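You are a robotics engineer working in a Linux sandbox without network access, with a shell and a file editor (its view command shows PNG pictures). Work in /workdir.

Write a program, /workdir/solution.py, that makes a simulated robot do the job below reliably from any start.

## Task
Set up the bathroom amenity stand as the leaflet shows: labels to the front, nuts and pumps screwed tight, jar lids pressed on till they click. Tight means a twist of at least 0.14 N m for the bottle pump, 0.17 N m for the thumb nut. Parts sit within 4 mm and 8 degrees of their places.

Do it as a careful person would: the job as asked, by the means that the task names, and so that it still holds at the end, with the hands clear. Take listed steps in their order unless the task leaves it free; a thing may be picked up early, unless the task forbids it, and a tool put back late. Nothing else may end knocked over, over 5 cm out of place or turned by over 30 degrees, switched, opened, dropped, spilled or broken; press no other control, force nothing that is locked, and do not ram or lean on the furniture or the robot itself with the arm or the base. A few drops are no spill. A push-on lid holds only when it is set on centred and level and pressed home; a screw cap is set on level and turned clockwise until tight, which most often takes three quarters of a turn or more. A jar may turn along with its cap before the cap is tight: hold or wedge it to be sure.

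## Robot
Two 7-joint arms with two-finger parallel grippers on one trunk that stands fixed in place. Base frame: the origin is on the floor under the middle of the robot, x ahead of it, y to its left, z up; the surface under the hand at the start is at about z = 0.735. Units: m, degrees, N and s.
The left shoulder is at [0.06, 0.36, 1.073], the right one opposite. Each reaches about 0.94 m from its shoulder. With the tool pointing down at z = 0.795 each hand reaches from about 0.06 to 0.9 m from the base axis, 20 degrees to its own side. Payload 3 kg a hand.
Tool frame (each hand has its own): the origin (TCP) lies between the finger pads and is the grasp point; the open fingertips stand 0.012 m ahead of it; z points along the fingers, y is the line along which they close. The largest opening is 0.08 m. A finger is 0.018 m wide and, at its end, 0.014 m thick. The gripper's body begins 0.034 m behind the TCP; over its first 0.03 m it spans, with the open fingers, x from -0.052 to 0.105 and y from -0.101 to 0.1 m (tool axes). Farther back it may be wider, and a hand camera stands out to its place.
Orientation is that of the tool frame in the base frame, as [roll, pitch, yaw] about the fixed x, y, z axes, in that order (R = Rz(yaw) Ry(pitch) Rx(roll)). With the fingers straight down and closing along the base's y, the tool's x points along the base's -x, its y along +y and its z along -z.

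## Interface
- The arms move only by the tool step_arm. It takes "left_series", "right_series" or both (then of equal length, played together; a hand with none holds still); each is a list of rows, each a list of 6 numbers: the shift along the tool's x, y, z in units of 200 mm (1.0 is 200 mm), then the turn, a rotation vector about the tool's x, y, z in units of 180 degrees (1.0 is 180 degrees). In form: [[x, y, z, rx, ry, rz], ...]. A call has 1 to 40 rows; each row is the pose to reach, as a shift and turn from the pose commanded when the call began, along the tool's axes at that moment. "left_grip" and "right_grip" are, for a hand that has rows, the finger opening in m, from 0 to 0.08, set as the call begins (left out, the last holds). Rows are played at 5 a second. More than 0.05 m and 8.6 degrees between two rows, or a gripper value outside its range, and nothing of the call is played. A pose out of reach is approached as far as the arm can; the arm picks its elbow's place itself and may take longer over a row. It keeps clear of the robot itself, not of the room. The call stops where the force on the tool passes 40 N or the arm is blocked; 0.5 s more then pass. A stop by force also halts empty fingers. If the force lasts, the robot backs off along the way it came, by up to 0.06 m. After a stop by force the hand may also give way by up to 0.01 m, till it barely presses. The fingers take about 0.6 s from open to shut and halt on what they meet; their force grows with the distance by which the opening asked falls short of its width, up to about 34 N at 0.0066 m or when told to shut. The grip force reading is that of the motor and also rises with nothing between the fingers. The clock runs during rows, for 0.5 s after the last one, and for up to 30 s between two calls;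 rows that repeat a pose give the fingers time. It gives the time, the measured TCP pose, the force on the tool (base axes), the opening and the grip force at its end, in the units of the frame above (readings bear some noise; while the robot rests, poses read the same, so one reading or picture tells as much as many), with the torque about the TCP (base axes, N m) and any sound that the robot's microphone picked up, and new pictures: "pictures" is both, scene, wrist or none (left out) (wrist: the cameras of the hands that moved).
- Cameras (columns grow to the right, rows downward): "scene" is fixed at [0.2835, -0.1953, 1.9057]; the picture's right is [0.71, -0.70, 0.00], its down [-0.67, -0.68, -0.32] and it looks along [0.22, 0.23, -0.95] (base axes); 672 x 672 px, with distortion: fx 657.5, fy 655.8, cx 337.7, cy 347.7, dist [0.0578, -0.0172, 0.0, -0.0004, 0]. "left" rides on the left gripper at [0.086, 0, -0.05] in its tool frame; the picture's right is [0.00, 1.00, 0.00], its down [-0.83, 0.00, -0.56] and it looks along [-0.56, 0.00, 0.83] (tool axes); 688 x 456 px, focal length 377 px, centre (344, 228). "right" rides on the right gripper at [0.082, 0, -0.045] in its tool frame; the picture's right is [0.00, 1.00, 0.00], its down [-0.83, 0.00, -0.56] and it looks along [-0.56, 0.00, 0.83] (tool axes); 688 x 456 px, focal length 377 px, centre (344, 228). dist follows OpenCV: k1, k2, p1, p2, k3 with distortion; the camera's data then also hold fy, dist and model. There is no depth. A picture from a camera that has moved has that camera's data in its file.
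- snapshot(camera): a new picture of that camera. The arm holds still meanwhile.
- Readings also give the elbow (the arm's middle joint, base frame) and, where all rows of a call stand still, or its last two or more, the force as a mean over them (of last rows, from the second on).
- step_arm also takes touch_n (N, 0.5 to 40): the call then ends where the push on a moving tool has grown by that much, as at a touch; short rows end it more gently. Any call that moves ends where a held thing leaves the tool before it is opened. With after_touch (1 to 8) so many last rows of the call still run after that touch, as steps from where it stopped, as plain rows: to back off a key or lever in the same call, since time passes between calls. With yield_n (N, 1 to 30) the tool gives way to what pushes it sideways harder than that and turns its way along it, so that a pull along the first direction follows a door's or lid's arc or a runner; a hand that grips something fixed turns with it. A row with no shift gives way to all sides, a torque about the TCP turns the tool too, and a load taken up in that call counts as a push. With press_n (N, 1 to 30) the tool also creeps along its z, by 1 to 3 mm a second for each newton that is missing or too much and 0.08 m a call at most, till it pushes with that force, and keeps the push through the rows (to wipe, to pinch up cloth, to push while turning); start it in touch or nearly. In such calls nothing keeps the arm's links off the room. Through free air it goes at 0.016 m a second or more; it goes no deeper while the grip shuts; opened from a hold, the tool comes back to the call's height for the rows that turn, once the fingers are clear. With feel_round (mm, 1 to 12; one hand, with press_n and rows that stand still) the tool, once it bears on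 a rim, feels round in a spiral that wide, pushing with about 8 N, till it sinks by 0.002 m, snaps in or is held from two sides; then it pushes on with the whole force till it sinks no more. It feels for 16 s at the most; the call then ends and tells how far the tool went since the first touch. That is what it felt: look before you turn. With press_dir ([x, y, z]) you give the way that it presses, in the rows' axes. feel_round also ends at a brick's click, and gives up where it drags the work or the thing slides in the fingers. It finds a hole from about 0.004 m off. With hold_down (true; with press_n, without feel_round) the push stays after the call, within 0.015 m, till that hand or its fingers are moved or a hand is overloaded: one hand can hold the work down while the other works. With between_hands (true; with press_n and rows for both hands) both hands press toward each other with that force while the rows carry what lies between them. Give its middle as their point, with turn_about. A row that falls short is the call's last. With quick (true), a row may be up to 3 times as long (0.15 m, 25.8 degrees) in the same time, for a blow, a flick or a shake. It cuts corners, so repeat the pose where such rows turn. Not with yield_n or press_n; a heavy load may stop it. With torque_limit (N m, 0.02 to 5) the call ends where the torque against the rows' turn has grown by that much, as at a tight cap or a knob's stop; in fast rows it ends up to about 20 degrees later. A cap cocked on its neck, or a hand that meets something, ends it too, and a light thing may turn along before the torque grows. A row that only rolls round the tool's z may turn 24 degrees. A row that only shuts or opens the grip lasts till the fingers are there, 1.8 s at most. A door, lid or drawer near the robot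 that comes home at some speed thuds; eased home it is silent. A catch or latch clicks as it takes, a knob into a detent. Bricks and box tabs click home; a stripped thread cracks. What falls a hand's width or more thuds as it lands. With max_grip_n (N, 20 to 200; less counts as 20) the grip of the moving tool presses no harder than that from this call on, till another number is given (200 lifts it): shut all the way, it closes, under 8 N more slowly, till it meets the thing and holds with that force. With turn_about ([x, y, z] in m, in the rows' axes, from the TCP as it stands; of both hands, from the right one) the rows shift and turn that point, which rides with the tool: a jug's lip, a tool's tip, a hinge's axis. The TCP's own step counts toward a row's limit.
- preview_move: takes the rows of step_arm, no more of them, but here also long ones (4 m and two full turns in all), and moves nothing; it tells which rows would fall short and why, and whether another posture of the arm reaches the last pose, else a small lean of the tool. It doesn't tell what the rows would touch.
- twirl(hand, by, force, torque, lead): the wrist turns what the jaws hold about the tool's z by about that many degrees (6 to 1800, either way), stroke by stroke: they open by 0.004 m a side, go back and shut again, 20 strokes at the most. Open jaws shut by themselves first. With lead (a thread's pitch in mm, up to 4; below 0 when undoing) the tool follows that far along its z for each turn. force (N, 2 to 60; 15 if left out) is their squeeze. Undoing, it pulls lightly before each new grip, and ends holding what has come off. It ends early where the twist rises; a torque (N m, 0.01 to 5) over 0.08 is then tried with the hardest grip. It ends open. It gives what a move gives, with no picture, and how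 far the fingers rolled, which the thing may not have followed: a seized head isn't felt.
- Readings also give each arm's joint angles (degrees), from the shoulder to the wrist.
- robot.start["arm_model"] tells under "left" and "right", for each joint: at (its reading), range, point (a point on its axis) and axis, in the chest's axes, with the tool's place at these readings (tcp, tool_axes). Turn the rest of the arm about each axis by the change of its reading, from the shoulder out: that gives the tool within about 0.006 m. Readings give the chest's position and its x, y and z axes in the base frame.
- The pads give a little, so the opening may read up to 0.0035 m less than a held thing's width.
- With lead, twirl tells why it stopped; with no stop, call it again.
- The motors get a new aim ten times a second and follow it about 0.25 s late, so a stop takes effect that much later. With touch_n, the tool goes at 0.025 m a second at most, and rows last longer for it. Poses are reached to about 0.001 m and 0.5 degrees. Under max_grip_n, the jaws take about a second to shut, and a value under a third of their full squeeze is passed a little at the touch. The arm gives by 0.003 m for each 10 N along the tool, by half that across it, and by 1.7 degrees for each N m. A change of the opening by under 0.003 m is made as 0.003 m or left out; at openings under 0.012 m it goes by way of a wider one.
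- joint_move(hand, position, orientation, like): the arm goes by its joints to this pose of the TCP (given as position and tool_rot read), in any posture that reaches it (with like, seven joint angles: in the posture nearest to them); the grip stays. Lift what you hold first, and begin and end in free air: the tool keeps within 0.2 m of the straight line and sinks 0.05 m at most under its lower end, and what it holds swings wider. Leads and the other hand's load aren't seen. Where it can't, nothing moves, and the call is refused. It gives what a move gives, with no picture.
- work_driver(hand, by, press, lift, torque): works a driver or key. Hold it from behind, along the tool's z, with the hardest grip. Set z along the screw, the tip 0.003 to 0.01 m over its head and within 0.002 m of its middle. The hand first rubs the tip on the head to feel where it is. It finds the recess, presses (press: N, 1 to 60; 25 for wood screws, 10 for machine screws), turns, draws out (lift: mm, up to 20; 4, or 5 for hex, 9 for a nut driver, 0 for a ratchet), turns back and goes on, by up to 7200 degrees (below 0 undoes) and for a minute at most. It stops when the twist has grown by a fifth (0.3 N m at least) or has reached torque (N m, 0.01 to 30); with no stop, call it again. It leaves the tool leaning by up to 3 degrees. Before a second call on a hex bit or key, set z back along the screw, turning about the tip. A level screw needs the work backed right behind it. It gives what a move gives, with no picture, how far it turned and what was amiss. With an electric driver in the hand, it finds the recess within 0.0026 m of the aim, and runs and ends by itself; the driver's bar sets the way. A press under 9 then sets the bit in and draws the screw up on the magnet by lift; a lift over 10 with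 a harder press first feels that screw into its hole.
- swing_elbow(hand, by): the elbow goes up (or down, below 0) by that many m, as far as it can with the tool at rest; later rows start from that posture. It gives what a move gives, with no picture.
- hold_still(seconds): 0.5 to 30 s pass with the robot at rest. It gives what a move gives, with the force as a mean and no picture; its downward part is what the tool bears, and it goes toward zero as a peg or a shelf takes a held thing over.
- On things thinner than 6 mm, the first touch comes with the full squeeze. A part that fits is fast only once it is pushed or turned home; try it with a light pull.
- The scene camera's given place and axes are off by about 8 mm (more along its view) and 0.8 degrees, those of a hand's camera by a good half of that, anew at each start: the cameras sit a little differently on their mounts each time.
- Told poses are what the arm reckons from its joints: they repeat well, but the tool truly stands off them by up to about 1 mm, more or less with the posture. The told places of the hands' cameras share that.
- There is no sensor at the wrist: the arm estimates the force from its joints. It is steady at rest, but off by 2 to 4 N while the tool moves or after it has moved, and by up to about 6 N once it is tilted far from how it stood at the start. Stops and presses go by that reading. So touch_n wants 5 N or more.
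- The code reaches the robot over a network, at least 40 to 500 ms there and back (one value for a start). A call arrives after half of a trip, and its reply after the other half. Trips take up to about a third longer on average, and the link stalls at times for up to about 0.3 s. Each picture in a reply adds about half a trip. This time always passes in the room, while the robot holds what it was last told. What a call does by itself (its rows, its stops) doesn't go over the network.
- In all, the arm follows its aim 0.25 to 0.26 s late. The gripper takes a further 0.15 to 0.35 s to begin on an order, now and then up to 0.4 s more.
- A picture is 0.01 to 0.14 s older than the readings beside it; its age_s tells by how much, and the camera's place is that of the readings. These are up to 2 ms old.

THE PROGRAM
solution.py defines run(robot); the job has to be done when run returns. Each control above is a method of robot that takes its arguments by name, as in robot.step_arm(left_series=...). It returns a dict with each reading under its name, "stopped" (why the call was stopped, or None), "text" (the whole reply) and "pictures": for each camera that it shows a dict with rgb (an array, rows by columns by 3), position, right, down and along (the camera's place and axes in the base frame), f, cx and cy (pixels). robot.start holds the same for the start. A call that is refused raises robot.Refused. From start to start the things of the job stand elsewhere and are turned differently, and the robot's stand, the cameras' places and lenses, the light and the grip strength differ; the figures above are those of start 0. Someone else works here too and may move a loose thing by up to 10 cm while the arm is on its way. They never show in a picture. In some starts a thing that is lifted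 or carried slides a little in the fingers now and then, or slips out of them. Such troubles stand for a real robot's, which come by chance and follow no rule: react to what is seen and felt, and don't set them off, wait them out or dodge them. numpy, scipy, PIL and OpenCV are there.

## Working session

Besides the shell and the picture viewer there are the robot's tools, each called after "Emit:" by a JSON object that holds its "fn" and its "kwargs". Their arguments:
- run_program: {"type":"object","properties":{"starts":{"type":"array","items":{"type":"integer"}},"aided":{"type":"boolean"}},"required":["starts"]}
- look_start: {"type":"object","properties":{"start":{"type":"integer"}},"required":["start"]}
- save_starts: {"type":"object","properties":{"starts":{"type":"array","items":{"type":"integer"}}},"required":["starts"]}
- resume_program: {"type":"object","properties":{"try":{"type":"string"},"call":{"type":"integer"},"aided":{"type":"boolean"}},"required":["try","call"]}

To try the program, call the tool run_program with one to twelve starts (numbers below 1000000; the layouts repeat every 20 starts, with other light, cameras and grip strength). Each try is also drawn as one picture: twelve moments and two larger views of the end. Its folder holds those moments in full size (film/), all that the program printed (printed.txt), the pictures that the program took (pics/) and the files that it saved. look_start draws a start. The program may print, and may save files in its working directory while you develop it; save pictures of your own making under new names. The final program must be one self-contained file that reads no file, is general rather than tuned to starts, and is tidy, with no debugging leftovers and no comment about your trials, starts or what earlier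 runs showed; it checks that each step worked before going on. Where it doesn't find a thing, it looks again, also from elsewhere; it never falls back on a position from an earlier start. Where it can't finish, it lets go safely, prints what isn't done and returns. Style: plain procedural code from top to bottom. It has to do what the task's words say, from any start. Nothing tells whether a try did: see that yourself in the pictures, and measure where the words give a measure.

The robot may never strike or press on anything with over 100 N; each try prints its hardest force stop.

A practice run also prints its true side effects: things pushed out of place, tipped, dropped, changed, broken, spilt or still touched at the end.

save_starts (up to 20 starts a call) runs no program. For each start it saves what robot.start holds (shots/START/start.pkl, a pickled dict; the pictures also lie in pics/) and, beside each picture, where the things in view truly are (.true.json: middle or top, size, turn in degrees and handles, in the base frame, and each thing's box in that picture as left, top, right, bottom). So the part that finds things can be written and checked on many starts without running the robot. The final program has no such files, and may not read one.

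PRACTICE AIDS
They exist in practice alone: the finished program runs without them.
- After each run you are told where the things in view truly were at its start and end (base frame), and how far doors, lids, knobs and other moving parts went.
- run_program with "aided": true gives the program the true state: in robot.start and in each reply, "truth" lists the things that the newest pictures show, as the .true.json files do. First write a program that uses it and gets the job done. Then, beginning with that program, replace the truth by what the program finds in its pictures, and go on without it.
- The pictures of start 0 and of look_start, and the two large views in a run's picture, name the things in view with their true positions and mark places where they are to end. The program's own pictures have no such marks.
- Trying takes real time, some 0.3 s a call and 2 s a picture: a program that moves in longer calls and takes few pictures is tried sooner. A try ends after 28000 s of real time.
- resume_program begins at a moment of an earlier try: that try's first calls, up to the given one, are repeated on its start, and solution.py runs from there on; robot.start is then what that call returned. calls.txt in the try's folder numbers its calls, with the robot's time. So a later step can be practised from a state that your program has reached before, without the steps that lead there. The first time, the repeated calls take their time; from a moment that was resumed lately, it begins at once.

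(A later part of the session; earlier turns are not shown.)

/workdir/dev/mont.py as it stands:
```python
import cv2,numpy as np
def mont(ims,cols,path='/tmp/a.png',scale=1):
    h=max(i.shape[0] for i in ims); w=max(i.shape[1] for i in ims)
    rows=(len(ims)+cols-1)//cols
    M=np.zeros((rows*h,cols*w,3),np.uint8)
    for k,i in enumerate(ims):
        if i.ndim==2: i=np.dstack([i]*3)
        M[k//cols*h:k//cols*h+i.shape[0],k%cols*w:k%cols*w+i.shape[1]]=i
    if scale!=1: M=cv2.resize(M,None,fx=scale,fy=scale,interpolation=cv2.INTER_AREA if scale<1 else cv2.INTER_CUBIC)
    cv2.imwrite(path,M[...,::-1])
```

```bash
cd /workdir; cat src/g_hands.py src/h_main.py
```

```text
# ---------------------------------------------------------------- handling

STILL = [np.zeros(6)]
THREADS = dict(nut=(1.0, 260, 32), pump=(3.0, 180, 40))  # lead, stroke and opening for the way back


def glide(hand, goal, step, **options):
    """Moves straight to the goal in steps of this length; tells why it stopped."""
    return follow(hand, between(tool_pose(hand), goal, step, 3) + [goal] * 2, **options)


def grasp(name, move, force=200):
    """Checks from just above that the thing is still there, and shuts the fingers on it."""
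    hand, thing = move["hand"], things[name]
    tool = thing["pose"] @ move["grip"]
    link["aim"] = hand, tool
    travel(hand, shifted(tool, 60 * way_out(tool)), move["wide"], picture=True)
    view = take_view(hand)
    place = fit_pose(name, thing["pose"], [view], (8, 6, 4, 3, 2), (2, 2, 0.3, 0.3, 0.3, 1))
    mark, share = agreement(name, place, view)
    log("before grasp", name, mark, share, as_step(place @ inv(pose(*place[:3, 3]))  @ inv(frame(thing["pose"][:3, :3], np.zeros(3))))[3:], (place - thing["pose"])[:3, 3], "view", view["id"])  # DEV
    if mark < 0.4 and share > 0.3:
        link["aim"] = None
        raise RuntimeError("it has been moved")
    if mark > 0.5:
        thing["pose"], tool = place, place @ move["grip"]
    stopped = glide(hand, shifted(tool, 42 * way_out(tool)), 10) or glide(hand, tool, 3, touch_n=9)
    if stopped and norm((tool_pose(hand) - tool)[:3, 3]) > 2.5:
        raise RuntimeError("the fingers met something")
    play(hand, STILL, 0, max_grip_n=force)
    if not -4 < opening(hand) - move["width"] < 3 or opening(hand) < 1:
        play(hand, STILL, move["wide"])
        raise RuntimeError("the fingers didn't find it")
    arms[hand].update(holds=name, grip=move["grip"], width=opening(hand))


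def pick(name, move):
    grasp(name, move)
    hand, rise = move["hand"], 85 if things[name]["kind"] == "pump" else 30
    if glide(hand, shifted(tool_pose(hand), rise * UP), 10):
        raise RuntimeError("it can't be lifted")


def release(hand, wide):
    """Opens the fingers and draws them out; gives a picture of the thing."""
    arm, tool = arms[hand], tool_pose(hand)
    things[arm["holds"]]["pose"] = tool @ inv(arm["grip"])
    arm.update(holds=None, grip=None)
    play(hand, STILL, wide)
    if glide(hand, shifted(tool, 60 * way_out(tool)), 10, picture=True):
        raise RuntimeError("the fingers are caught")
    return take_view(hand)


def aim_at(name, target, view):
    """The target as this view shows it: by the stand, or by the bottle or jar that takes the part."""
    seen, base = stand_as_seen(view), things[name]["base"]
    if things[name]["kind"] in ("pump", "lid"):
        place = fit_pose(base, seen @ things[base]["goal"], [view], (6, 4, 3, 2), (1, 1, 0.1, 0.1, 0.1, 0.5))
        mark, share = agreement(base, place, view)
        log("base", base, mark, share, (place - seen @ things[base]["goal"])[:3, 3])  # DEV
        if mark > 0.5 and share > 0.2:
            seen = shifted(seen, (place - seen @ things[base]["goal"])[:3, 3] * [1, 1, 0])
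    return seen @ target


def lower(hand, goal, depth, beyond):
    """Lowers the held thing into a seat of this depth till it bears; tells how far it stays above it."""
    entry = shifted(goal, (depth + 5) * UP)
    stopped = glide(hand, entry, 6)
    if depth > 30 and not stopped:
        stopped = glide(hand, shifted(goal, (depth - 8) * UP), 1.5, touch_n=7) \
            or glide(hand, shifted(goal, 8 * UP), 4, touch_n=8)
    if not stopped:
        glide(hand, shifted(goal, -beyond * UP), 1.2, touch_n=7)
    return (tool_pose(hand) - goal)[2, 3]


def feel_in(hand, goal):
    """Feels round on the rim for the seat; tells how far the thing stays above it."""
    play(hand, STILL * 5, press_n=8, feel_round=3, press_dir=(-tool_pose(hand)[2, :3]).tolist())
    return (tool_pose(hand) - goal)[2, 3]


def start_thread(hand, width):
    """Turns a cap that has been set on as far as the arm can in one go; gives the opening to leave it by."""
    name, grip = arms[hand]["holds"], arms[hand]["grip"]
    place, lead = tool_pose(hand) @ inv(grip), THREADS[things[name]["kind"]][0]
    path, wide, link["rooms"] = [], width + 5, {}
    for turn in range(8, 185, 8):
        turned = place @ pose(z=-lead * turn / 360 - min(turn / 50, 0.6), yaw=-turn)
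        cost, room = room_cost(hand, name, shifted(turned, UP), grip, width)
        if not np.isfinite(cost + strain(hand, turned @ grip)):
            break
        path, wide = path + [turned @ grip], room
    log("start thread", len(path) * 8)  # DEV
    if follow(hand, path + path[-1:], torque_limit=0.45):
        log("start thread stopped")  # DEV
    return wide


def put(name, move):
    """Carries the held thing to its target, seats it there and lets go; gives a picture of it."""
    hand, kind, arm = move["hand"], things[name]["kind"], arms[move["hand"]]
    depth = SEATS[kind][1] if move["final"] else move.get("depth", 0)
    slack = 1.4 if kind in THREADS else 3.5
    for _ in range(5):
        link["aim"] = hand, move["target"] @ arm["grip"]
        travel(hand, shifted(move["target"], (depth + 28) * UP) @ arm["grip"], picture=True)
        view = take_view(hand)
        if fit_in_hand(view):
            link["rooms"] = {}
            move = dict(move, **best_put(hand, name, arm["grip"], move["width"], move["targets"], 20))
            if not np.isfinite(move["cost"]):
                raise RuntimeError("it has slid too far")
            continue
        goal = (aim_at(name, move["target"], view) if move["final"] else move["target"]) @ arm["grip"]
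        above = lower(hand, goal, depth, 0 if kind == "soap" and move["final"] else 5)
        log("lowered", name, above)  # DEV
        if move["final"] and slack < above < depth + 3 and kind not in ("bar", "soap"):
            above = feel_in(hand, goal)
            log("felt", name, above, (tool_pose(hand) - goal)[:3, 3])  # DEV
        if not holding(hand):
            raise RuntimeError("it has slipped out")
        if above < (max(slack, 2) if move["final"] else 7):
            threaded = move["final"] and kind in THREADS
            return release(hand, start_thread(hand, move["width"]) if threaded else move["release"])
        glide(hand, shifted(goal, (depth + 15) * UP), 6)
    raise RuntimeError("it doesn't go into its seat")


def holding(hand):
    return arms[hand]["holds"] is not None and opening(hand) > 0.5 * arms[hand]["width"]


def best_station(name, holds, width, turn=0):
    """The cheapest hand and grip for working on a thing where it is, with room for a clockwise turn."""
    link["rooms"], place, best = {}, things[name]["pose"], NO_MOVE
    for hand in arms:
        costs = reach_cost(hand, place @ holds) + 0.3 * arms[hand]["resting"]
        spare = posture(hand, place @ holds)["roll"] - turn - ROLL_RANGE[hand][0]
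        costs = np.where(spare > 18, costs + np.maximum(45 - spare, 0) / 25, np.inf)
        for index in np.argsort(costs):
            if costs[index] < best["cost"]:
                room, wide = room_cost(hand, name, place, holds[index], width)
                if costs[index] + room < best["cost"]:
                    best = dict(cost=costs[index] + room, hand=hand, grip=holds[index], width=width, wide=wide)
    if best is NO_MOVE:
        raise RuntimeError("no hand has room there")
    return best


def tighten(name):
    """Screws a cap down, stroke by stroke, till it no longer turns."""
    thing = things[name]
    lead, stroke, wide = THREADS[thing["kind"]]
    thing["pose"] = levelled(thing["kind"], thing["pose"], 30)
    usual, width, _ = KINDS[thing["kind"]]["grips"][0]
    holds = np.array([grip for grip, _, _ in KINDS[thing["kind"]]["grips"]
                      if norm((grip - usual)[:3, 2:].ravel()) < 0.01])
    move = best_station(name, holds, width, stroke)
    hand = move["hand"]
    grasp(name, move, 22)
    arms[hand]["holds"], stops = None, 0
    left = max(thing["pose"][2, 3] - thing["goal"][2, 3], 0)
    for _ in range(int((left + 2) / lead * 360 / stroke) + 4):
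        start = roll_of(hand)
        sink = np.clip(left + 0.5, 0, lead * stroke / 360)
        stopped = roll(hand, stroke, sink, rate=8 if stops else 23.5, torque_limit=0.25 if stops else 0.38)
        turned = start - roll_of(hand)
        left -= sink * turned / stroke
        log("stroke", name, turned, left, reading(hand, "moment"))  # DEV
        stops = stops + 1 if stopped and (turned < 30 or not stops) else int(bool(stopped))
        play(hand, STILL, wide)
        if stops == 3:
            break
        roll(hand, -turned)
        play(hand, STILL, 0)
        if abs(opening(hand) - width) > 4:
            play(hand, STILL, wide)
            raise RuntimeError("the fingers lost it")
    thing["fastened"] = True
    thing["pose"] = tool_pose(hand) @ inv(move["grip"])
    thing["pose"][2, 3] = thing["goal"][2, 3]
    glide(hand, shifted(tool_pose(hand), 60 * UP), 10, picture=True)
    return take_view(hand)


def press(name):
    """Presses a lid home with the fingertips."""
    things[name]["pose"] = levelled("lid", things[name]["pose"], 30)
    move = best_station(name, np.array([pose(z=36, yaw=yaw) @ DOWN for yaw in ROUND]), 0)
    hand, tool = move["hand"], things[name]["pose"] @ move["grip"]
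    link["aim"] = hand, tool
    travel(hand, shifted(tool, 40 * UP), max(move["wide"] - 4, 0))
    glide(hand, tool, 8)
    if not glide(hand, shifted(tool, -11 * UP), 1.2, touch_n=7):
        raise RuntimeError("the fingers didn't find it")
    for force in (14, 22, 30):
        play(hand, STILL * 8, press_n=force)
        log("press", force, tool_pose(hand)[2, 3], link["heard"])  # DEV
        if "snap" in link["heard"] and force > 20:
            break
    things[name]["fastened"] = "snap" in link["heard"]
    glide(hand, shifted(tool, 55 * UP), 10, picture=True)
    return take_view(hand)


def set_aside(hand):
    """Puts the held thing back into a free holder or down on free table."""
    name, grip, link["rooms"] = arms[hand]["holds"], arms[hand]["grip"], {}
    kind, others = things[name]["kind"], bundle(part_blocks([name]))
    choices = [(np.array([place @ pose(yaw=yaw) for yaw in range(0, 360, 30 if kind == "pump" else 180)]), 76)
               for place in HOLDERS.get(kind, []) if kind != "bar" and distances(others, place[None, :3, 3]).min() > 5]
    if not choices:
        attitudes = [np.eye(4)] + KINDS[kind]["rests"]
        choices = [(free_places(name, attitude), 0) for attitude in attitudes]
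    for targets, depth in choices:
        move = dict(best_put(hand, name, grip, arms[hand]["width"], targets, 20), hand=hand, final=False,
                    targets=targets, width=arms[hand]["width"], depth=depth if kind == "pump" else 14 * (depth > 0))
        if np.isfinite(move["cost"]):
            return put(name, move)
    raise RuntimeError("there is no room to set it down")


def recover():
    """After a mishap, brings the hand at work into free air with nothing in it."""
    if link["aim"]:
        arms[link["aim"][0]]["failed"].append(link["aim"][1])
    link["aim"] = None
    for hand, arm in arms.items():
        if arm["resting"]:
            continue
        play(hand, STILL * 3)
        name = arm["holds"]
        if name and not holding(hand):
            log("lost", name)  # DEV
            place = tool_pose(hand) @ inv(arm["grip"])
            things[name]["pose"] = shifted(place, (BOARD - lowest(things[name]["kind"], place)) * UP)
            arm.update(holds=None, grip=None)
        if tool_pose(hand)[2, 3] < 230:
            glide(hand, shifted(tool_pose(hand), 45 * way_out(tool_pose(hand))), 5, touch_n=20)
        if arm["holds"]:
            try:
                set_aside(hand)
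            except RuntimeError:
                if holding(hand):
                    glide(hand, shifted(tool_pose(hand), -tool_pose(hand)[2, 3] * UP), 2.5, touch_n=7)
                if arm["holds"]:
                    release(hand, opening(hand) + 12)


# ---------------------------------------------------------------- the job


def offset_from_goal(name):
    """How far the part is from its place: sideways, in height and in degrees."""
    thing = things[name]
    kind, way = thing["kind"], (thing["pose"] - thing["goal"])[:3, 3]
    turn = angle(thing["pose"][:3, 2], UP)
    if kind != "pump" and len(KINDS[kind]["yaws"]) < 3:
        turn = min(norm(as_step(inv(thing["goal"] @ pose(yaw=yaw)) @ thing["pose"])[3:])
                   for yaw in KINDS[kind]["yaws"])
    return norm(way[:2]), way[2], turn


def advance(name, views):
    """Looks at the part and takes the next step with it; gives the pictures taken on leaving it."""
    thing = things[name]
    locate(name, views)
    kind, (aside, above, turn) = thing["kind"], offset_from_goal(name)
    log("offset", name, aside, above, turn)  # DEV
    loose = kind in ("nut", "pump", "lid") and not (thing["fastened"] and above < 2.5)
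    if loose and aside < 4 and above < SEATS[kind][0] + 4 and turn < 12:
        return [press(name) if kind == "lid" else tighten(name)]
    if not loose and aside < 3.3 and abs(above) < 3.3 and turn < 6.5:
        thing["done"] = True
        return []
    move = plan_move(name)
    thing.update(fastened=False, moves=thing["moves"] + (not move["final"]))
    pick(name, move)
    link["heard"] = ""
    return [put(name, move)]


def clear_bar(name, views):
    """Takes the bar off its supports, where the bottles would soon be in the hand's way."""
    locate(name, views)
    if things[name]["pose"][0, 3] < -125:
        return None
    move = plan_move(name, park=True)
    pick(name, move)
    return [put(name, move)]


def persist(step, name):
    """Repeats a step with a part till it has no more to do, with new tries after mishaps."""
    views = []
    for _ in range(10):
        try:
            link["aim"] = None
            views = step(name, views)
            if not views:
                return
        except (RuntimeError, link["robot"].Refused) as trouble:
            log("TROUBLE", name, trouble)  # DEV
            views = []
            recover()
    raise RuntimeError(f"the {name} can't be brought into its place")


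def run(robot):
    wake(robot)
    try:
        survey()
        persist(clear_bar, "locking bar")
        for name in things:
            log("=====", name, link["reply"]["time_s"]); save_state(name)  # DEV
            persist(advance, name)
    except (RuntimeError, robot.Refused) as trouble:
        print("Stopped:", trouble)
    for hand in arms:
        if not arms[hand]["resting"]:
            rest(hand)
    undone = [name for name in things if not things[name]["done"]]
    print("Not done: " + ", ".join(undone) if undone else "The stand is set up.")
```

```bash
cd /workdir; cat src/c_camera.py
```

```text
# ---------------------------------------------------------------- cameras


def take_view(hand):
    """The picture of the last reply, with what is needed to measure in it."""
    picture = link["reply"]["pictures"][hand]
    axes = Rotation.from_matrix(np.c_[picture["right"], picture["down"], picture["along"]]).as_matrix()
    view = dict(hand=hand, told=frame(axes, 1000 * np.array(picture["position"])),
                tool=told_pose(hand), width=opening(hand), focal=picture["f"],
                centre=np.array([picture["cx"], picture["cy"]]) - 0.5)
    view["load"] = (arms[hand]["holds"], arms[hand]["grip"])
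    view["rgb"] = cv2.GaussianBlur(np.asarray(picture["rgb"], np.float32), (0, 0), 0.7)
    log_view(view, picture)  # DEV
    return view


def camera_pose(view):
    arm = arms[view["hand"]]
    return inv(arm["stand"]) @ view["told"] @ arm["mount"]


def pixels(view, points):
    """Where points that are given in the camera's frame show in the picture."""
    return view["centre"] + view["focal"] * points[..., :2] / np.maximum(points[..., 2:], 5.0)


def in_picture(view, spots):
    return (np.abs(spots - view["centre"]) < view["centre"] - 5).all(-1)


def sample(image, spots):
    flat = spots.reshape(-1, spots.shape[-2], 2).astype(np.float32)
    values = cv2.remap(image, flat, None, cv2.INTER_LINEAR, borderMode=cv2.BORDER_REPLICATE)
    return values.reshape(spots.shape[:-1] + image.shape[2:])


def slopes(image, spots, normals, reach):
    """Change of colour across an edge, at offsets of up to reach pixels from each spot."""
    offsets = np.arange(-reach - 1, reach + 1.01, 0.5)
    line = spots[:, None] + offsets[:, None] * normals[:, None]
    along = (normals[:, ::-1] * [1, -1])[:, None]
    profile = sum(sample(image, line + k * along) for k in (-1, 0, 1)) / 3
    return offsets[1:-1], profile[:, 2:] - profile[:, :-2]


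def peaks(offsets, response):
    """Offset and height of the highest point of each row."""
    top, rows = np.clip(response.argmax(1), 1, len(offsets) - 2), np.arange(len(response))
    before, height, after = (response[rows, top + k] for k in (-1, 0, 1))
    fine = 0.5 * (before - after) / np.minimum(before - 2 * height + after, -1e-9)
    return offsets[top] + 0.5 * np.clip(fine, -1, 1), height


def hidden(points, eye, blocks):
    """Tells for each point whether a block stands between it and the eye."""
    inverse, half, corner = blocks
    size = (half - 0.15 * corner[:, None] * [1, 1, 0])[:, None]
    start = moved(inverse, points + 2.5 * unit(eye - points))
    way = moved(inverse, eye[None]) - start
    way[np.abs(way) < 1e-9] = 1e-9
    low, high = (-size - start) / way, (size - start) / way
    enter, leave = np.minimum(low, high).max(-1), np.maximum(low, high).min(-1)
    return (np.maximum(enter, 0) < np.minimum(leave, 1)).any(0)


def screens(view, name=None):
    """What can hide the named thing in the view, as a bundle that begins with the tops."""
    tool, half = inv(arms[view["hand"]]["stand"]) @ view["tool"], view["width"] / 2
    blocks = [block(-depth, depth, side * (half - 0.5), side * (half + thick), z0, z1, place=tool)
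              for side in (1, -1) for depth, thick, z0, z1 in ((10, 15, -10, 13.5), (14, 27, -40, -10))]
    held, grip = view["load"]
    if held not in (None, name):
        blocks += blocks_of(held, tool @ inv(grip))
    return bundle(TOPS + FIXTURES + WALLS[:1] + blocks + part_blocks([name, held]))


def above_tops(blocks):
    return [part[len(TOPS):] for part in blocks]


def viewpoints(target, distance):
    """Tool poses from which the hand's camera looks at the target."""
    turns = np.array([pose(yaw=yaw, pitch=lean) @ DOWN
                      for yaw in range(0, 360, 20) for lean in (0, 20, -18, -34)])
    return shifted(turns, target - turns[:, :3, :3] @ (LENS + distance * LENS_AXIS))


def look(hand, target, distance, earlier=(), name=None):
    """Takes a picture of the target, or the named thing there, from another side than before."""
    tools = np.vstack([viewpoints(target, distance), viewpoints(target, distance + 70)])
    eyes, here = moved(tools, LENS[None])[:, 0], tool_pose(hand)
    cost = 0.5 * strain(hand, tools) + np.repeat([0, 0.8], len(tools) // 2) \
        + np.abs(posture(hand, tools)["roll"] - roll_of(hand)) / 200 + norm(tools[:, :3, 3] - here[:3, 3]) / 500
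    for view in earlier:
        apart = angle(eyes - target, camera_pose(view)[:3, 3] - target)
        cost += 4 * np.maximum(1 - apart / 55, 0) ** 2
    blocks, body = obstacles(hand, more=[block(-400, 500, -700, 700, -100, 115)]), hand_points(80)
    if name:
        screen = bundle(FIXTURES + WALLS[:1] + part_blocks([name]))
        around = target + np.mgrid[-1:2, -1:2, 0:2].reshape(3, -1).T * [15, 15, 10]
        cost += [4 * hidden(around, eye, screen).mean() for eye in eyes]
    for index in np.argsort(cost):
        if np.isfinite(cost[index]) and gaps(hand, tools[index], body, blocks).min() > 15 \
                and route(hand, tools[index], 80):
            travel(hand, tools[index], 80, picture=True)
            return take_view(hand)
    raise RuntimeError(f"the {hand} hand can't look there")


# ---------------------------------------------------------------- finding the stand


def spot_stand(view):
    """Rough pose of the stand in the base frame, from the pattern of its light pockets."""
    grey = np.log(cv2.GaussianBlur(view["rgb"].mean(2), (0, 0), 1.5) + 10)
    probes = np.array([[(x + i * (a + 5), y + j * (b + 5), SLAB)
                        for i, j in ((0, 0), (1, 0), (-1, 0), (0, 1), (0, -1))]
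                       for x, y, a, b, _ in POCKETS]).reshape(-1, 3)
    origins = np.mgrid[400:850:4.0, -350:350:4.0, 735:736].reshape(3, -1).T
    best = (-np.inf, None)
    for yaw in range(-20, 21, 2):
        spots = pixels(view, moved(inv(view["told"]), origins[:, None] + moved(pose(yaw=yaw), probes)))
        light = sample(grey, spots).reshape(len(origins), -1, 5)
        contrast = np.clip(light[..., :1] - light[..., 1:], -0.6, 0.6).mean((1, 2))
        contrast *= in_picture(view, spots).mean(1)
        if contrast.max() > best[0]:
            best = (contrast.max(), pose(*origins[contrast.argmax()], yaw))
    log("stand contrast", best[0], as_step(best[1]))  # DEV
    return best[1] if best[0] > 0.3 else None


def stand_edges(view, reach):
    """Edges of the pockets and of the slab: their points, and where and how they run in the view."""
    camera = camera_pose(view)
    eye, found = camera[:3, 3], []
    for x, y, a, b, corner in POCKETS + [SLAB_OUTLINE]:
        if corner:
            rim = ring(SLAB, a, count=32)
            outward = unit(rim * [1, 1, 0])
        else:
            steps = np.linspace(-0.85, 0.85, 8 if a < 50 else 20)
            sides = [(sign, t) for sign in (1, -1) for t in steps]
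            square = np.array(sides + [side[::-1] for side in sides])
            rim = np.c_[square * [a, b], np.full(len(square), SLAB)]
            outward = np.c_[np.trunc(square), np.zeros(len(square))]
        rim = rim + [x, y, 0]
        far = dot(eye - rim, outward) < 0
        if a < 50:
            rim[far, 2] = FLOOR
            opposite = np.where(far, SLAB, FLOOR)
            crossing = rim + (eye - rim) * ((opposite - rim[:, 2]) / (eye[2] - rim[:, 2]))[:, None]
            usable = distances(bundle([block(x - a, x + a, y - b, y + b, 0, 60, corner)]), crossing)[0] < -0.3
        else:
            usable = far
        found.append(np.c_[rim, outward, np.full(len(rim), -1 if a < 50 else 1)][usable])
    found = np.vstack(found)
    points, outward, sign = found[:, :3], found[:, 3:6], found[:, 6:]
    spots, ahead, beyond = (pixels(view, moved(inv(camera), points + 0.1 * way))
                            for way in (0, np.cross(UP, outward), outward))
    normals = unit(ahead - spots)[:, ::-1] * [1, -1]
    normals *= np.sign(dot(beyond - spots, normals))[:, None]
    offsets, change = slopes(view["rgb"], spots, normals, reach)
    offset, height = peaks(offsets, change.mean(2) * sign)
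    good = (height > 4) & in_picture(view, spots) & ~hidden(points, eye, above_tops(screens(view)))
    return points[good], (spots + offset[:, None] * normals)[good], normals[good]


def calibrate(hand, views, reaches):
    """Fits the stand's pose and the camera's seat on this hand; tells the typical miss in pixels."""
    arm = arms[hand]
    for reach in reaches:
        edges, stand = [stand_edges(view, reach) for view in views], arm["stand"]

        def misses(change):
            place, mount = stand @ nudge(change[:6]), nudge(change[6:])
            return np.concatenate([
                dot(pixels(view, moved(inv(view["told"] @ mount) @ place, points)) - spots, normals)
                for view, (points, spots, normals) in zip(views, edges)])

        def doubts(change):
            level = (stand @ nudge(change[:6]))[:2, 2]
            return np.r_[change[6:] / [5, 5, 8, 0.4, 0.4, 0.4], 400 * level, 30 * change[2]]

        best = np.r_[np.zeros(6), as_step(arm["mount"])]
        for scale in (reach, reach / 3, reach / 5):
            weight = 1 / np.hypot(misses(best), scale)
            best = least_squares(lambda change: np.r_[weight * misses(change), doubts(change)], best,
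                                 method="lm").x
        arm["stand"], arm["mount"] = stand @ nudge(best[:6]), nudge(best[6:])
    log("calibrated", hand, as_step(arm["stand"]), as_step(arm["mount"]), np.median(np.abs(misses(best))))  # DEV
    return np.median(np.abs(misses(best)))


def balance_white(hand, views):
    """Sets the gains under which the pockets' floors have their known shade."""
    floors, shades = np.array([(x, y, (FLOOR + SLAB) / 2) for x, y, *_ in POCKETS]), []
    for view in views:
        camera = camera_pose(view)
        spots = pixels(view, moved(inv(camera), floors))
        shown = in_picture(view, spots) & ~hidden(floors, camera[:3, 3], above_tops(screens(view)))
        shades.append(sample(view["rgb"], spots)[shown])
    shades = np.vstack(shades)
    lit = shades[shades.sum(1) > np.median(shades.sum(1))]
    arms[hand]["gain"] = (np.array([176, 175, 161]) / np.median(lit, 0)).astype(np.float32)
    log("gain", arms[hand]["gain"])  # DEV


def find_stand():
    """Finds the stand from above."""
    for hand, x, y in (("left", 450, 50), ("right", 450, -50), ("left", 380, 150), ("right", 380, -150)):
        home, goal = tool_pose(hand), pose(x, y, 1110) @ DOWN
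        follow(hand, between(home, goal) + [goal] * 2, picture=True)
        stand = spot_stand(take_view(hand))
        if stand is not None:
            arms[hand].update(stand=stand, resting=False)
            arms[other(hand)]["stand"] = stand
            return hand
        follow(hand, between(goal, home))
    raise RuntimeError("the stand isn't to be seen")


def measure_stand(hand):
    """Calibrates this hand's camera on the stand's pockets, seen from all sides; gives the views."""
    side, views = 1 if hand == "left" else -1, []
    for x, y in ((0, 110), (0, 10), (-20, 120), (20, 60), (0, -30)):
        views.append(look(hand, np.array([x, y * side, SLAB]), 260, views))
    if calibrate(hand, views, (20, 16, 12, 8, 5, 3, 2, 2)) > 0.4:
        raise RuntimeError("the stand's pockets can't be measured")
    balance_white(hand, views)
    return views


def feel_height(hand, views):
    """Touches the bare middle of the stand and corrects the calibration by what is felt."""
    above = pose(0, 90 if hand == "left" else -10, SLAB + 32) @ DOWN
    travel(hand, shifted(above, 70 * UP), 0)
    follow(hand, between(tool_pose(hand), above, 20) + [above] * 2)
    if follow(hand, between(above, shifted(above, -36 * UP), 1.3), touch_n=6):
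        rise = tool_pose(hand)[2, 3] - SLAB - 14
        log("height", rise)  # DEV
        if abs(rise) > 0.7:
            arms[hand]["stand"] = shifted(arms[hand]["stand"], rise * UP)
            calibrate(hand, views, (12, 6, 3, 2))
    follow(hand, between(tool_pose(hand), shifted(above, 70 * UP), 20))


def find_leaflet(views):
    """Shrinks the room that is kept free for the leaflet to where its light margin shows."""
    edge = [(y, 0, 0, -1) for y in range(-200, 201, 40)] \
        + [(213 * side, z, side, 0) for side in (1, -1) for z in (15, 30, 45, 60)]
    probes = np.array([(0, y + step * right, z + step * up) for y, z, right, up in edge for step in (-4, 6)])
    origins = np.mgrid[200:330:4.0, -200:200:5.0, 0:1].reshape(3, -1).T
    best = (0.3, None)
    for yaw in range(-14, 15, 2):
        total, count = 0.0, 6.0
        for view in views:
            points = origins[:, None] + moved(pose(yaw=yaw, pitch=30), probes)
            spots = pixels(view, moved(inv(camera_pose(view)), points))
            light, shown = np.log(sample(view["rgb"][..., 0], spots) + 10), in_picture(view, spots)[:, ::2]
            total += dot(np.clip(light[:, ::2] - light[:, 1::2], -0.6, 0.6), shown)
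            count += shown.sum(1)
        if (total / count).max() > best[0]:
            best = ((total / count).max(), pose(*origins[(total / count).argmax()], yaw, 30))
    log("leaflet", best[0], None if best[1] is None else as_step(best[1]))  # DEV
    if best[1] is not None:
        WALLS[3] = block(-4, 150, -220, 220, -100, 310, place=best[1])
```

```bash
cd /workdir; cat src/d_vision.py; cat dev/fake.py dev/t_flow.py dev/off.py
```

```text
# ---------------------------------------------------------------- finding the parts

# Each colour is a stroke in the plane of log(red / green) and log(green / blue): its two ends and
# its width, then the mean and spread of the log of its brightness.
COLOURS = {
    "white": ((0.0, 0.07), (0.08, 0.19), 0.04, 4.85, 0.35),
    "black": ((-0.02, 0.0), (0.12, 0.25), 0.07, 3.05, 0.35),
    "orange": ((0.56, 0.75), (0.72, 1.25), 0.08, 3.9, 0.5),
    "green": ((-0.2, 0.55), (-0.8, 0.48), 0.09, 3.8, 0.5),
    "purple": ((0.33, -0.15), (0.34, -0.6), 0.08, 4.0, 0.5),
    "blue": ((-0.15, -0.16), (-0.36, -0.28), 0.06, 4.2, 0.4),
    "pink": ((0.47, 0.03), (0.53, 0.22), 0.07, 4.3, 0.4),
    "teal": ((-0.3, 0.13), (-1.05, 0.02), 0.08, 3.8, 0.45),
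    "brass": ((0.25, 1.1), (0.45, 1.6), 0.12, 4.0, 0.55),
    "tan": ((0.3, 0.66), (0.45, 0.8), 0.06, 4.5, 0.45),
    "yellow": ((0.09, 0.65), (0.18, 0.97), 0.05, 4.55, 0.45),
    "wood": ((0.13, 0.33), (0.26, 0.52), 0.04, 4.6, 0.5),
    "table": ((-0.1, -0.01), (-0.19, -0.08), 0.035, 4.6, 0.45),
    "slate": ((-0.07, 0.0), (-0.01, 0.05), 0.035, 4.2, 0.45),
}
SHAPE_DATA = {}


def shape_data(kind):
    """Points on a kind's skin with their normals, areas and paint, and its middle and size."""
    if kind not in SHAPE_DATA:
        solids, random = KINDS[kind]["solids"], np.random.default_rng(0)
        hulls = [ConvexHull(solid) for solid in solids]
        faces = np.vstack([solid[hull.simplices] for solid, hull in zip(solids, hulls)])
        normals = np.vstack([hull.equations[:, :3] for hull in hulls])
        areas = np.cumsum(norm(np.cross(faces[:, 1] - faces[:, 0], faces[:, 2] - faces[:, 0])))
        chosen = np.searchsorted(areas, (np.arange(220) + 0.5) / 220 * areas[-1])
        points = (random.dirichlet([1, 1, 1], 220)[..., None] * faces[chosen]).sum(1)
        normals = normals[chosen]
        label = (points >= LABEL[0] - 0.1).all(1) & (points <= LABEL[2] + 0.1).all(1) & (kind == "bottle")
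        white = label | (points[:, 2] < -0.5) | ((normals[:, 2] > 0.9) & (kind == "jar")
                                                 & (norm(points[:, :2]) < 18.5))
        middle = points[points[:, 2] > -0.5].mean(0) * UP
        SHAPE_DATA[kind] = dict(points=points, normals=normals, white=white, middle=middle,
                                size=norm(points[points[:, 2] > -0.5] - middle).max())
    return SHAPE_DATA[kind]


def middle_of(kind, place):
    return moved(place, shape_data(kind)["middle"][None])[..., 0, :]


def colour_map(view, colour):
    """How likely each point of the half-size picture is to have this colour."""
    if "colours" not in view:
        small = cv2.resize(view["rgb"], None, fx=0.5, fy=0.5, interpolation=cv2.INTER_AREA)
        level = np.log(small * arms[view["hand"]]["gain"] + 6)
        tint, light, odds = level[..., :2] - level[..., 1:], level.mean(2), {}
        for name, (one, two, width, mean, spread) in COLOURS.items():
            way = np.subtract(two, one)
            off = tint - one - np.clip((tint - one) @ way / (way @ way), 0, 1)[..., None] * way
            square = dot(off, off) / width ** 2 + ((light - mean) / spread) ** 2
            odds[name] = (1 + square / 6) ** -4.5 / (width * (norm(way) + 2.5 * width) * spread)
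        total = sum(odds.values()) + 0.05
        view["colours"] = {name: (odd / total).astype(np.float32) for name, odd in odds.items()}
    return view["colours"][colour]


def outline(view, kind, place, screen):
    """Points of the thing that should lie on edges in the view, with the edges' normals there."""
    camera = camera_pose(view)
    seen_from, eye = inv(camera) @ place, camera[:3, 3]
    if middle_of(kind, seen_from)[2] < 30:
        return np.zeros((0, 3)), np.zeros((0, 2)), 1
    loops = []
    for solid in KINDS[kind]["solids"]:
        spots = pixels(view, moved(seen_from, solid)).astype(np.float32)
        loops.append(solid[cv2.convexHull(spots, returnPoints=False)[:, 0]])
    covers = [pixels(view, moved(seen_from, loop)) for loop in loops]
    loops += [line for line, facing in KINDS[kind]["lines"]
              if unit(inv(seen_from)[:3, 3] - line.mean(0)) @ facing > 0.25]
    points, normals = [], []
    for index, loop in enumerate(loops):
        loop = np.vstack([loop, loop[:1]])
        spots = pixels(view, moved(seen_from, loop))
        run = np.r_[0, np.cumsum(norm(np.diff(spots, axis=0)) + 1e-6)]
        marks = np.arange(0.5, run[-1], max(3, run[-1] / 150))
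        side = np.searchsorted(run, marks) - 1
        part = ((marks - run[side]) / np.diff(run)[side])[:, None]
        found = loop[side] + part * (loop[side + 1] - loop[side])
        bare = np.ones(len(found), bool)
        for number, cover in enumerate(covers):
            if number != index < len(covers):
                inward = unit(np.roll(cover, -1, 0) - cover)[:, ::-1] * [-1, 1]
                bare &= dot(pixels(view, moved(seen_from, found))[:, None] - cover, inward).min(1) < -1
        points.append(found[bare])
        normals.append((unit(spots[side + 1] - spots[side])[:, ::-1] * [1, -1])[bare])
    points, normals = np.vstack(points), np.vstack(normals)
    shown = in_picture(view, pixels(view, moved(seen_from, points)))
    shown &= ~hidden(moved(place, points), eye, screen)
    return points[shown], normals[shown], max(len(points), 1)


def edge_matches(view, kind, place, screen, reach):
    """For each point of the outline: how far the picture's nearest edge lies off, and how strong it is."""
    points, normals, count = outline(view, kind, place, screen)
    if len(points) < 8:
        return None
    if "root" not in view:
        view["root"] = 12 * np.sqrt(view["rgb"] * arms[view["hand"]]["gain"] + 2)
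    local = moved(inv(camera_pose(view)) @ place, points)
    offsets, change = slopes(view["root"], pixels(view, local), normals, reach)
    offset, height = peaks(offsets, norm(change) * np.exp(-0.5 * (offsets / (1.2 * reach)) ** 2))
    return dict(points=points, local=local, normals=normals, offset=offset, height=height,
                share=len(points) / count)


def fit_pose(name, place, views, reaches, sigma=(20, 20, 20, 20, 20, 20), anchor=None):
    """Moves the thing's outline on to the edges in the views.

    sigma tells how far it is likely to move along and about the axes of anchor.
    """
    kind, change = things[name]["kind"], np.zeros(6)
    anchor = pose(*middle_of(kind, place)) if anchor is None else anchor
    offset, stiffness = inv(anchor) @ place, 1 / np.square(sigma, dtype=float)
    blocks = [screens(view, name) for view in views]
    for reach in reaches:
        rows, gaps_px, weights = [], [], []
        for view, screen in zip(views, blocks):
            match = edge_matches(view, kind, place, screen, reach)
            if match is None:
                continue
            local, normals = match["local"], match["normals"]
            pull = view["focal"] / local[:, 2:] * np.c_[normals, -dot(normals, local[:, :2]) / local[:, 2]]
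            pull = pull @ (inv(anchor) @ camera_pose(view))[:3, :3].T
            arm = moved(inv(anchor) @ place, match["points"]) - change[:3]
            rows.append(np.c_[pull, np.radians(np.cross(arm, pull))])
            gaps_px.append(match["offset"])
            weights.append(np.clip(match["height"] / 4 - 0.5, 0, 1) * min(1, 60 / len(local)))
        if not rows:
            break
        rows, gaps_px, weights, step = np.vstack(rows), np.hstack(gaps_px), np.hstack(weights), np.zeros(6)
        for scale in (reach, reach / 2, reach / 3, reach / 4):
            weight = weights / (1 + ((gaps_px - rows @ step) / scale) ** 2) / (0.5 + 0.25 * reach) ** 2
            step = np.linalg.solve(rows.T * weight @ rows + np.diag(stiffness),
                                   rows.T @ (weight * gaps_px) - stiffness * change)
        change = change + step
        place = anchor @ nudge(change) @ offset
    return place


def agreement(name, place, view):
    """How well the view bears out this pose, from 0 to 1, and what share of the thing it shows."""
    kind, screen = things[name]["kind"], screens(view, name)
    match = edge_matches(view, kind, place, screen, 3)
    if match is None:
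        return 0.0, 0.0
    edges = np.mean(np.clip(match["height"] / 3 - 0.6, 0, 1) * (np.abs(match["offset"]) < 1.3))
    data, camera = shape_data(kind), camera_pose(view)
    skin = moved(place, data["points"])
    spots = pixels(view, moved(inv(camera), skin))
    weight = np.maximum(dot(data["normals"] @ place[:3, :3].T, unit(camera[:3, 3] - skin)), 0) ** 2
    weight *= in_picture(view, spots) & ~hidden(skin, camera[:3, 3], screen)
    own, white = (sample(colour_map(view, colour), spots / 2) for colour in (things[name]["colour"], "white"))
    paint = weight @ np.where(data["white"], 1 - own, own) / (weight.sum() + 1e-6)
    return edges * min(1.0, 0.25 + paint), match["share"]


def support(name, place, views):
    """The agreement of several views, each counted by the share of the thing that it shows."""
    marks = np.array([agreement(name, place, view) for view in views])
    return marks[:, 0] @ marks[:, 1] / max(marks[:, 1].sum(), 0.6)


def levelled(kind, place, limit):
    """The pose tipped to the nearest way in which the thing rests, if that is within the limit."""
    for rest in [np.eye(4)] + KINDS[kind]["rests"]:
        top = place[:3, :3] @ rest[2, :3]
        if len(KINDS[kind]["yaws"]) > 2 and abs(rest[2, 2]) < 0.5:
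            top = unit(UP - place[:3, 2] * (place[2, 2] - rest[2, 2]))
        if angle(top, UP) < limit:
            middle = pose(*middle_of(kind, place))
            tip = angle(top, UP) * unit(np.cross(top, UP))
            return middle @ nudge(np.r_[0, 0, 0, tip]) @ inv(middle) @ place
    return None


def lowest(kind, place):
    return moved(place, np.vstack(KINDS[kind]["solids"]))[:, 2].min()


def height_over_ground(kind, place):
    """How far the thing's underside is above the fixed top or holder that would bear it."""
    points = np.vstack(KINDS[kind]["solids"])
    points = moved(place, points[points[:, 2] > -0.5])
    sole = points[points[:, 2] < points[:, 2].min() + 0.5]
    sole = sole + np.linspace(0, 1, 15)[:, None, None] * (sole.mean(0) - sole)
    tops = [middle[2, 3] + half[2] for middle, half, corner in TOPS[:2] + FIXTURES[4:]
            if distances(bundle([(middle, half * [1, 1, 99], corner)]), sole.reshape(-1, 3)).min() < -2]
    return min(points[:, 2].min() - np.array(tops + [0]), key=abs)


def refine(name, place, views, reaches=(8, 6, 4, 3, 2)):
    """Fits the pose both freely and as resting flat; gives the better mark and its pose."""
    kind = things[name]["kind"]
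    free = fit_pose(name, place, views, reaches)
    choices = [(0.0, free)]
    for start, again in ((place, reaches), (free, (4, 3, 2))):
        flat = levelled(kind, start, 14)
        if flat is not None:
            drop = height_over_ground(kind, flat)
            grounded = abs(drop) < 7
            flat = fit_pose(name, shifted(flat, -UP * drop * grounded), views, again,
                            (20, 20, 0.2 if grounded else 3, 0.05, 0.05, 20))
            choices.append((0.06 if grounded else 0.03, flat))
    marks = [support(name, choice, views) + bonus + 0.06 * (choice[2, 2] > 0.9) - misfit(name, choice)
             for bonus, choice in choices]
    return max(marks), choices[np.argmax(marks)][1]


def colour_seeds(name, views, near, count):
    """Points, as low and high corner give the region, at which the views show the thing's colour."""
    kind, (low, high) = things[name]["kind"], near
    size = min(shape_data(kind)["size"], 40)
    grid = np.mgrid[low[0]:high[0]:7.0, low[1]:high[1]:7.0, 8:120:10.0].reshape(3, -1).T
    grid = grid[(grid[:, 2] < 70) | (kind in ("pump", "bar", "nut"))]
    grid = grid[(distances(bundle(WALLS), grid).min(0) > -15) & (grid[:, 0] > -375)]
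    votes, voters = np.zeros(len(grid)), np.zeros(len(grid))
    for view in views:
        local = moved(inv(camera_pose(view)), grid)
        spots, chart = pixels(view, local), colour_map(view, things[name]["colour"])
        shown = in_picture(view, spots) & (norm(local) < 560) & (local[:, 2] > 60)
        shown[shown] = ~hidden(grid[shown], camera_pose(view)[:3, 3], above_tops(screens(view, name)))
        if not shown.any():
            continue
        radius = 0.5 * size * view["focal"] / np.median(local[shown, 2])
        blob = cv2.GaussianBlur(chart, (0, 0), 0.45 * radius) - cv2.GaussianBlur(chart, (0, 0), 1.3 * radius)
        values = np.zeros(len(grid))
        for part in np.array_split(np.flatnonzero(shown), len(grid) // 30000 + 1):
            values[part] = sample(blob, spots[part] / 2) if len(part) else 0
        votes, voters = votes + values, voters + shown
    votes /= voters + 0.7
    others = part_blocks([name])
    seeds = []
    for index in np.argsort(-votes)[:3000]:
        if len(seeds) == count or votes[index] < 0.04:
            break
        if all(norm(grid[index] - seed) > 0.9 * size for seed in seeds) and \
                (not others or distances(bundle(others), grid[index][None]).min() > 0):
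            seeds.append(grid[index])
    return seeds


def colour_poses(name, seed, views):
    """Poses round the seed in which the thing best covers its colour in the views, best first."""
    kind, random = things[name]["kind"], np.random.default_rng(1)
    data, patches = shape_data(kind), []
    for view in views:
        camera = camera_pose(view)
        local = moved(inv(camera), seed[None])[0]
        half = (data["size"] + 25) * view["focal"] * norm(local) / local[2] ** 2
        corner, pitch = pixels(view, local) - half, half / 24
        spots = corner + pitch * np.mgrid[:49, :49][::-1].transpose(1, 2, 0).reshape(-1, 2)
        rays = unit(np.c_[(spots - view["centre"]) / view["focal"], np.ones(len(spots))])
        fronts = moved(camera, rays * (norm(local) - min(data["size"], 30)))
        shown = in_picture(view, spots) & ~hidden(fronts, camera[:3, 3], above_tops(screens(view, name)))
        own, white = (sample(colour_map(view, colour), spots / 2) for colour in (things[name]["colour"], "white"))
        patch = np.c_[own - 0.3, 0.7 * white - 0.7 * own] * shown[:, None]
        patches.append((view, inv(camera), corner, pitch, patch.reshape(49, 49, 2).astype(np.float32)))

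    def cover(places):
        total = np.zeros(len(places))
        for view, inverse, corner, pitch, patch in patches:
            seen_from = (inverse @ places).astype(np.float32)
            points = moved(seen_from, data["points"].astype(np.float32))
            facing = -dot(data["normals"].astype(np.float32) @ seen_from[:, :3, :3].transpose(0, 2, 1), unit(points))
            values = sample(patch, (pixels(view, points) - corner) / pitch)
            total += dot(np.maximum(facing, 0), np.where(data["white"], values[..., 1], values[..., 0]))
        lowest = moved(places, data["points"])[..., 2].min(1)
        return total / len(patches) / 55 - np.maximum(-lowest - 1, 0) / 40

    centred = pose(*-data["middle"])
    round_thing = len(KINDS[kind]["yaws"]) > 2
    starts = [pose(*seed, yaw) @ rest @ centred
              for index, rest in enumerate([np.eye(4)] + KINDS[kind]["rests"])
              for yaw in range(0, 360 if kind in ("bottle", "pump") or index else 180, 30)[:2 if round_thing and not index else 12]]
    places = np.array(starts)
    for shift, yaw, tilt, keep in ((8, 10, 3, 24), (5, 9, 7, 12), (3, 6, 6, 8), (2, 4, 4, 6), (1.3, 3, 3, 6)):
        steps = random.normal(size=(len(places), 600 // len(places), 6)) * [shift, shift, shift, tilt, tilt, yaw]
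        steps[..., :2] *= max(1, data["size"] / 45)
        steps[:, 0] = 0
        middles = frame(np.tile(np.eye(3), (len(places), 1, 1)), middle_of(kind, places))[:, None]
        trials = middles @ nudge(steps.reshape(-1, 6)).reshape(*steps.shape[:2], 4, 4) @ inv(middles) @ places[:, None]
        marks = cover(trials.reshape(-1, 4, 4)).reshape(steps.shape[:2])
        order = np.argsort(-marks.max(1))[:keep]
        places = trials[order, marks.argmax(1)[order]]
    return places


def best_views(views, point, name, count=4):
    """The views that show this point best."""
    def merit(view):
        camera = camera_pose(view)
        local = moved(inv(camera), point[None])
        around = point + np.mgrid[-1:2, -1:2, 0:2].reshape(3, -1).T * [18, 18, 12]
        shown = in_picture(view, pixels(view, moved(inv(camera), around)))
        return (shown & ~hidden(around, camera[:3, 3], screens(view, name))).mean() * 300 / (norm(local[0]) + 100)

    ranked = sorted(((merit(view), index) for index, view in enumerate(views)), reverse=True)
    return [views[index] for mark, index in ranked[:count] if mark > 0.2]


def search(name, views, near, hints=()):
    """The pose that the views bear out best, among the hints and in the region, and its mark."""
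    best = (0.0, None)
    for hint in hints:
        chosen = best_views(views, middle_of(things[name]["kind"], hint), name)
        if chosen:
            best = max(best, refine(name, hint, chosen), key=lambda found: found[0])
    for seed in colour_seeds(name, views, near, 5) if best[0] < 0.6 else []:
        chosen = best_views(views, seed, name)
        for place in colour_poses(name, seed, chosen) if chosen else []:
            best = max(best, refine(name, place, chosen), key=lambda found: found[0])
        if best[0] > 0.75:
            break
    return best


def misfit(name, place):
    """A deduction for a pose in which the thing floats or sits inside something else."""
    data, others = shape_data(things[name]["kind"]), part_blocks([name, things[name]["base"]])
    skin = moved(place, data["points"])
    core = moved(place, (data["points"] + data["middle"]) / 2)
    sunk = -distances(bundle(TOPS[:2] + WALLS[:3]), skin).min()
    shared = (distances(bundle(others), core).min(0) < 0).mean() if others else 0
    afloat = distances(bundle(TOPS + FIXTURES + part_blocks([name])), skin).min()
    return np.clip((sunk - 4) / 30, 0, 0.5) + np.clip((afloat - 5) / 30, 0, 0.5) + shared


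def face_label(name, place, views):
    """Turns a bottle's pose so that its label is where the views have it; tells if they leave no doubt."""
    grid = np.mgrid[-22:-21, -14:15:7, 27:60:8].reshape(3, -1).T.astype(float)
    odds = np.zeros(4)
    for view in views:
        camera, screen = camera_pose(view), screens(view, name)
        for side in range(4):
            turned = place @ pose(yaw=90 * side)
            points = moved(turned, grid)
            spots = pixels(view, moved(inv(camera), points))
            shown = in_picture(view, spots) & ~hidden(points, camera[:3, 3], screen)
            facing = -turned[:3, 0] @ unit(camera[:3, 3] - points.mean(0))
            if facing > 0.15 and shown.sum() > 5:
                own, white = (np.mean(sample(colour_map(view, colour), spots[shown] / 2))
                              for colour in (things[name]["colour"], "white"))
                odds[side] += min(1, 3 * facing) * np.sqrt(shown.mean()) * (0.2 + white - 1.5 * own)
    first, second = np.argsort(-odds)[:2]
    log("label", name, odds)  # DEV
    return place @ pose(yaw=90 * first), odds[first] - odds[second] > 0.35


"""kinematic stand-in for the robot, to catch plain errors offline"""
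import numpy as np,pickle,copy
from scipy.spatial.transform import Rotation as Rot
class Fake:
    class Refused(Exception): pass
    def __init__(s,n):
        s.start=pickle.load(open(f'/workdir/shots/{n}/start.pkl','rb')); s.r=copy.copy(s.start); s.t=0
    def step_arm(s,**k):
        r=s.r=dict(s.r); r['stopped']=None; r['text']=''
        for h in('left','right'):
            if h+'_series' in k:
                rows=np.array(k[h+'_series']); assert 1<=len(rows)<=40
                P=np.vstack([np.zeros(6),rows]); RR=Rot.from_rotvec(P[:,3:]*np.pi)
                assert (np.linalg.norm(np.diff(P[:,:3],axis=0),axis=1)*.2).max()<=.05,'shift'
                d=(RR[:-1].inv()*RR[1:]).as_rotvec(degrees=True)
                assert np.linalg.norm(d,axis=1).max()<=(24 if abs(d[:,:2]).max()<1e-6 else 8.6),'turn'
                R=Rot.from_euler('xyz',r[h+'_tool_rot'],degrees=True)
                r[h+'_position']=list(np.array(r[h+'_position'])+R.apply(rows[-1,:3]*.2)); r[h+'_tool_rot']=list((R*RR[-1]).as_euler('xyz',degrees=True))
                if h+'_grip' in k: r[h+'_gripper_width']=k[h+'_grip']
                s.t+=len(rows)*.2+.8; r['time_s']=round(s.t,1)
        return r
"""whole job on a kinematic stand-in with perfect vision"""
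from off import *
import time,copy
from fake import Fake
def flow(s,verbose=False):
    S=code(*'abcdefgh'); A,T,wall=pickle.load(open(f'/workdir/dev/world{s}.pkl','rb')); W={n:t['pose'] for n,t in T.items()}; out=[]; R=Fake(s); st=dict(width=None,turn=0)
    def log(*a):
        if verbose or a[0] in('TROUBLE','GAVE UP') or (a[0]=='plan' and (a[3]=='relay' or a[4]>3.5)) or 'Traceback' in str(a[0]): out.append(' '.join(f'{x:.1f}' if isinstance(x,float) else str(x) for x in (a[1:5] if a[0]=='plan' else a)))
    S.log=log; S.log_call=S.log_view=S.save_state=S.dump=lambda *a:None
    def find_stand():
        for h in A: S.arms[h]['stand']=A[h]['stand']
        S.WALLS[3]=wall; return 'left'
    S.find_stand=find_stand; S.measure_stand=lambda h:[]; S.feel_height=S.find_leaflet=lambda *a:None
    def take_view(h):
        t=S.told_pose(h); return dict(hand=h,tool=t,told=t@S.pose(*S.LENS),id=0)
    S.take_view=take_view
    def stock(v,w=None):
        for n,t in S.things.items():
            if t['pose'] is None: t['pose']=W[n]
    S.take_stock=stock; S.search=lambda n,v,near,h:(1.,h[0]); S.face_label=lambda n,p,v:(p,True); S.fit_pose=lambda n,p,*a:p; S.agreement=lambda *a:(1.,1.); S.stand_as_seen=lambda v:np.eye(4)
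    g0=S.grasp
    def grasp(n,m,f=200): st.update(width=m['width'],turn=0); g0(n,m,f)
    r0=S.release
    def release(h,w):
        n=S.arms[h]['holds']; v=r0(h,w)
        if n=='soap' and S.things[n]['pose'][2,3]>20: S.things[n]['pose'][2,3]=20
        return v
    S.release=release
    S.grasp=grasp; S.lower=lambda h,g,d,b:S.glide(h,g,6) or 0
    s0=R.step_arm
    def step(**k):
        h='left' if 'left_series' in k else 'right'; r=s0(**k)
        if k.get(h+'_grip')==0: r[h+'_gripper_width']=(st['width'] or 0)/1000
        q=list(r[h+'_joint angles']); q[6]=float(S.posture(h,S.inv(S.arms[h]['stand'])@S.frame(S.Rotation.from_euler('xyz',r[h+'_tool_rot'],degrees=True).as_matrix(),1000*np.array(r[h+'_position'])))['roll'])*(1 if h=='left' else -1); r[h+'_joint angles']=q
        if 'press_n' in k: r['text']='heard: snap'
        if k.get('touch_n')==7: r['stopped']='touch'
        return r
    R.step_arm=step; t0=time.time(); S.print=lambda *a:out.append(' '.join(map(str,a))); S.run(R)
    print(s,A['left']['stand'][:2,3].round(),f'cpu {time.time()-t0:.0f} sim {R.t:.0f}:',('\n' if verbose else '; ').join(out),flush=True)
if __name__=='__main__':
    for s in sys.argv[1:]: flow(int(s.rstrip('v')),s.endswith('v'))
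import sys,pickle,cv2,json,glob,numpy as np,importlib.util,os
os.chdir('/tmp')
sys.path[:0]=['/workdir/dev']
from mont import mont
def code(*parts):
    src=''.join(open(f).read() for p in parts for f in sorted(glob.glob(f'/workdir/src/{p}*.py')))+open('/workdir/src/z_dev.py').read()
    f=f'/tmp/sol{os.getpid()}.py'; open(f,'w').write(src); spec=importlib.util.spec_from_file_location('sol',f); m=importlib.util.module_from_spec(spec); spec.loader.exec_module(m); return m
def load(S,run):
    d=pickle.load(open(f'/workdir/runs/{run}/views.pkl','rb')); S.arms.clear(); S.arms.update(d['arms']); S.things.clear(); S.things.update(d['things'])
    for v in d['views']:
        v.setdefault('load',(None,None)); v['raw']=cv2.imdecode(v['png'],1); v['rgb']=cv2.GaussianBlur(v['raw'].astype(np.float32),(0,0),0.7)
    return d['views']
NAMES={'tooth mug':'mug','cotton bud jar':'jar_b','cotton pad jar':'jar_p','soap dish':'dish','shampoo bottle':'bottle_o','shower gel bottle':'bottle_g','body lotion bottle':'bottle_p','thumb nut':'nut','soap bar':'soap','small sign':'sign','locking bar':'bar','bottle pump':'pump','jar lid':'lid'}
MID=dict(mug=39,jar=26,dish=12,bottle=51,nut=8.5,soap=13,sign=37,bar=4,pump=-18,lid=8.75)
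def truth(s):
    T={}
    for f in sorted(glob.glob(f'/workdir/shots/{s%20}/pics/*.true.json')):
        for o in json.load(open(f))['things']:
            if o['name'] in NAMES: T[(o['name'],tuple(o['centre']))]=o
    bar=[k[1] for k in T if k[0]=='locking bar']; pm=[k[1] for k in T if k[0]=='small sign']
    o0=np.r_[np.array(bar[0][:2])-[.155,0] if bar else np.array(pm[0][:2])-[.035,-.405],.735]
    L=[(NAMES[k[0]],(np.array(k[1])-o0)*1e3+([5,0,0] if 'pump' in k[0] else 0),o['yaw']+90,o['tilt']) for k,o in T.items() if k[0]!='jar lid']
    return L+[('lid',np.array([-60,y,17.75]),0,0) for y in(-245,-320)]
```

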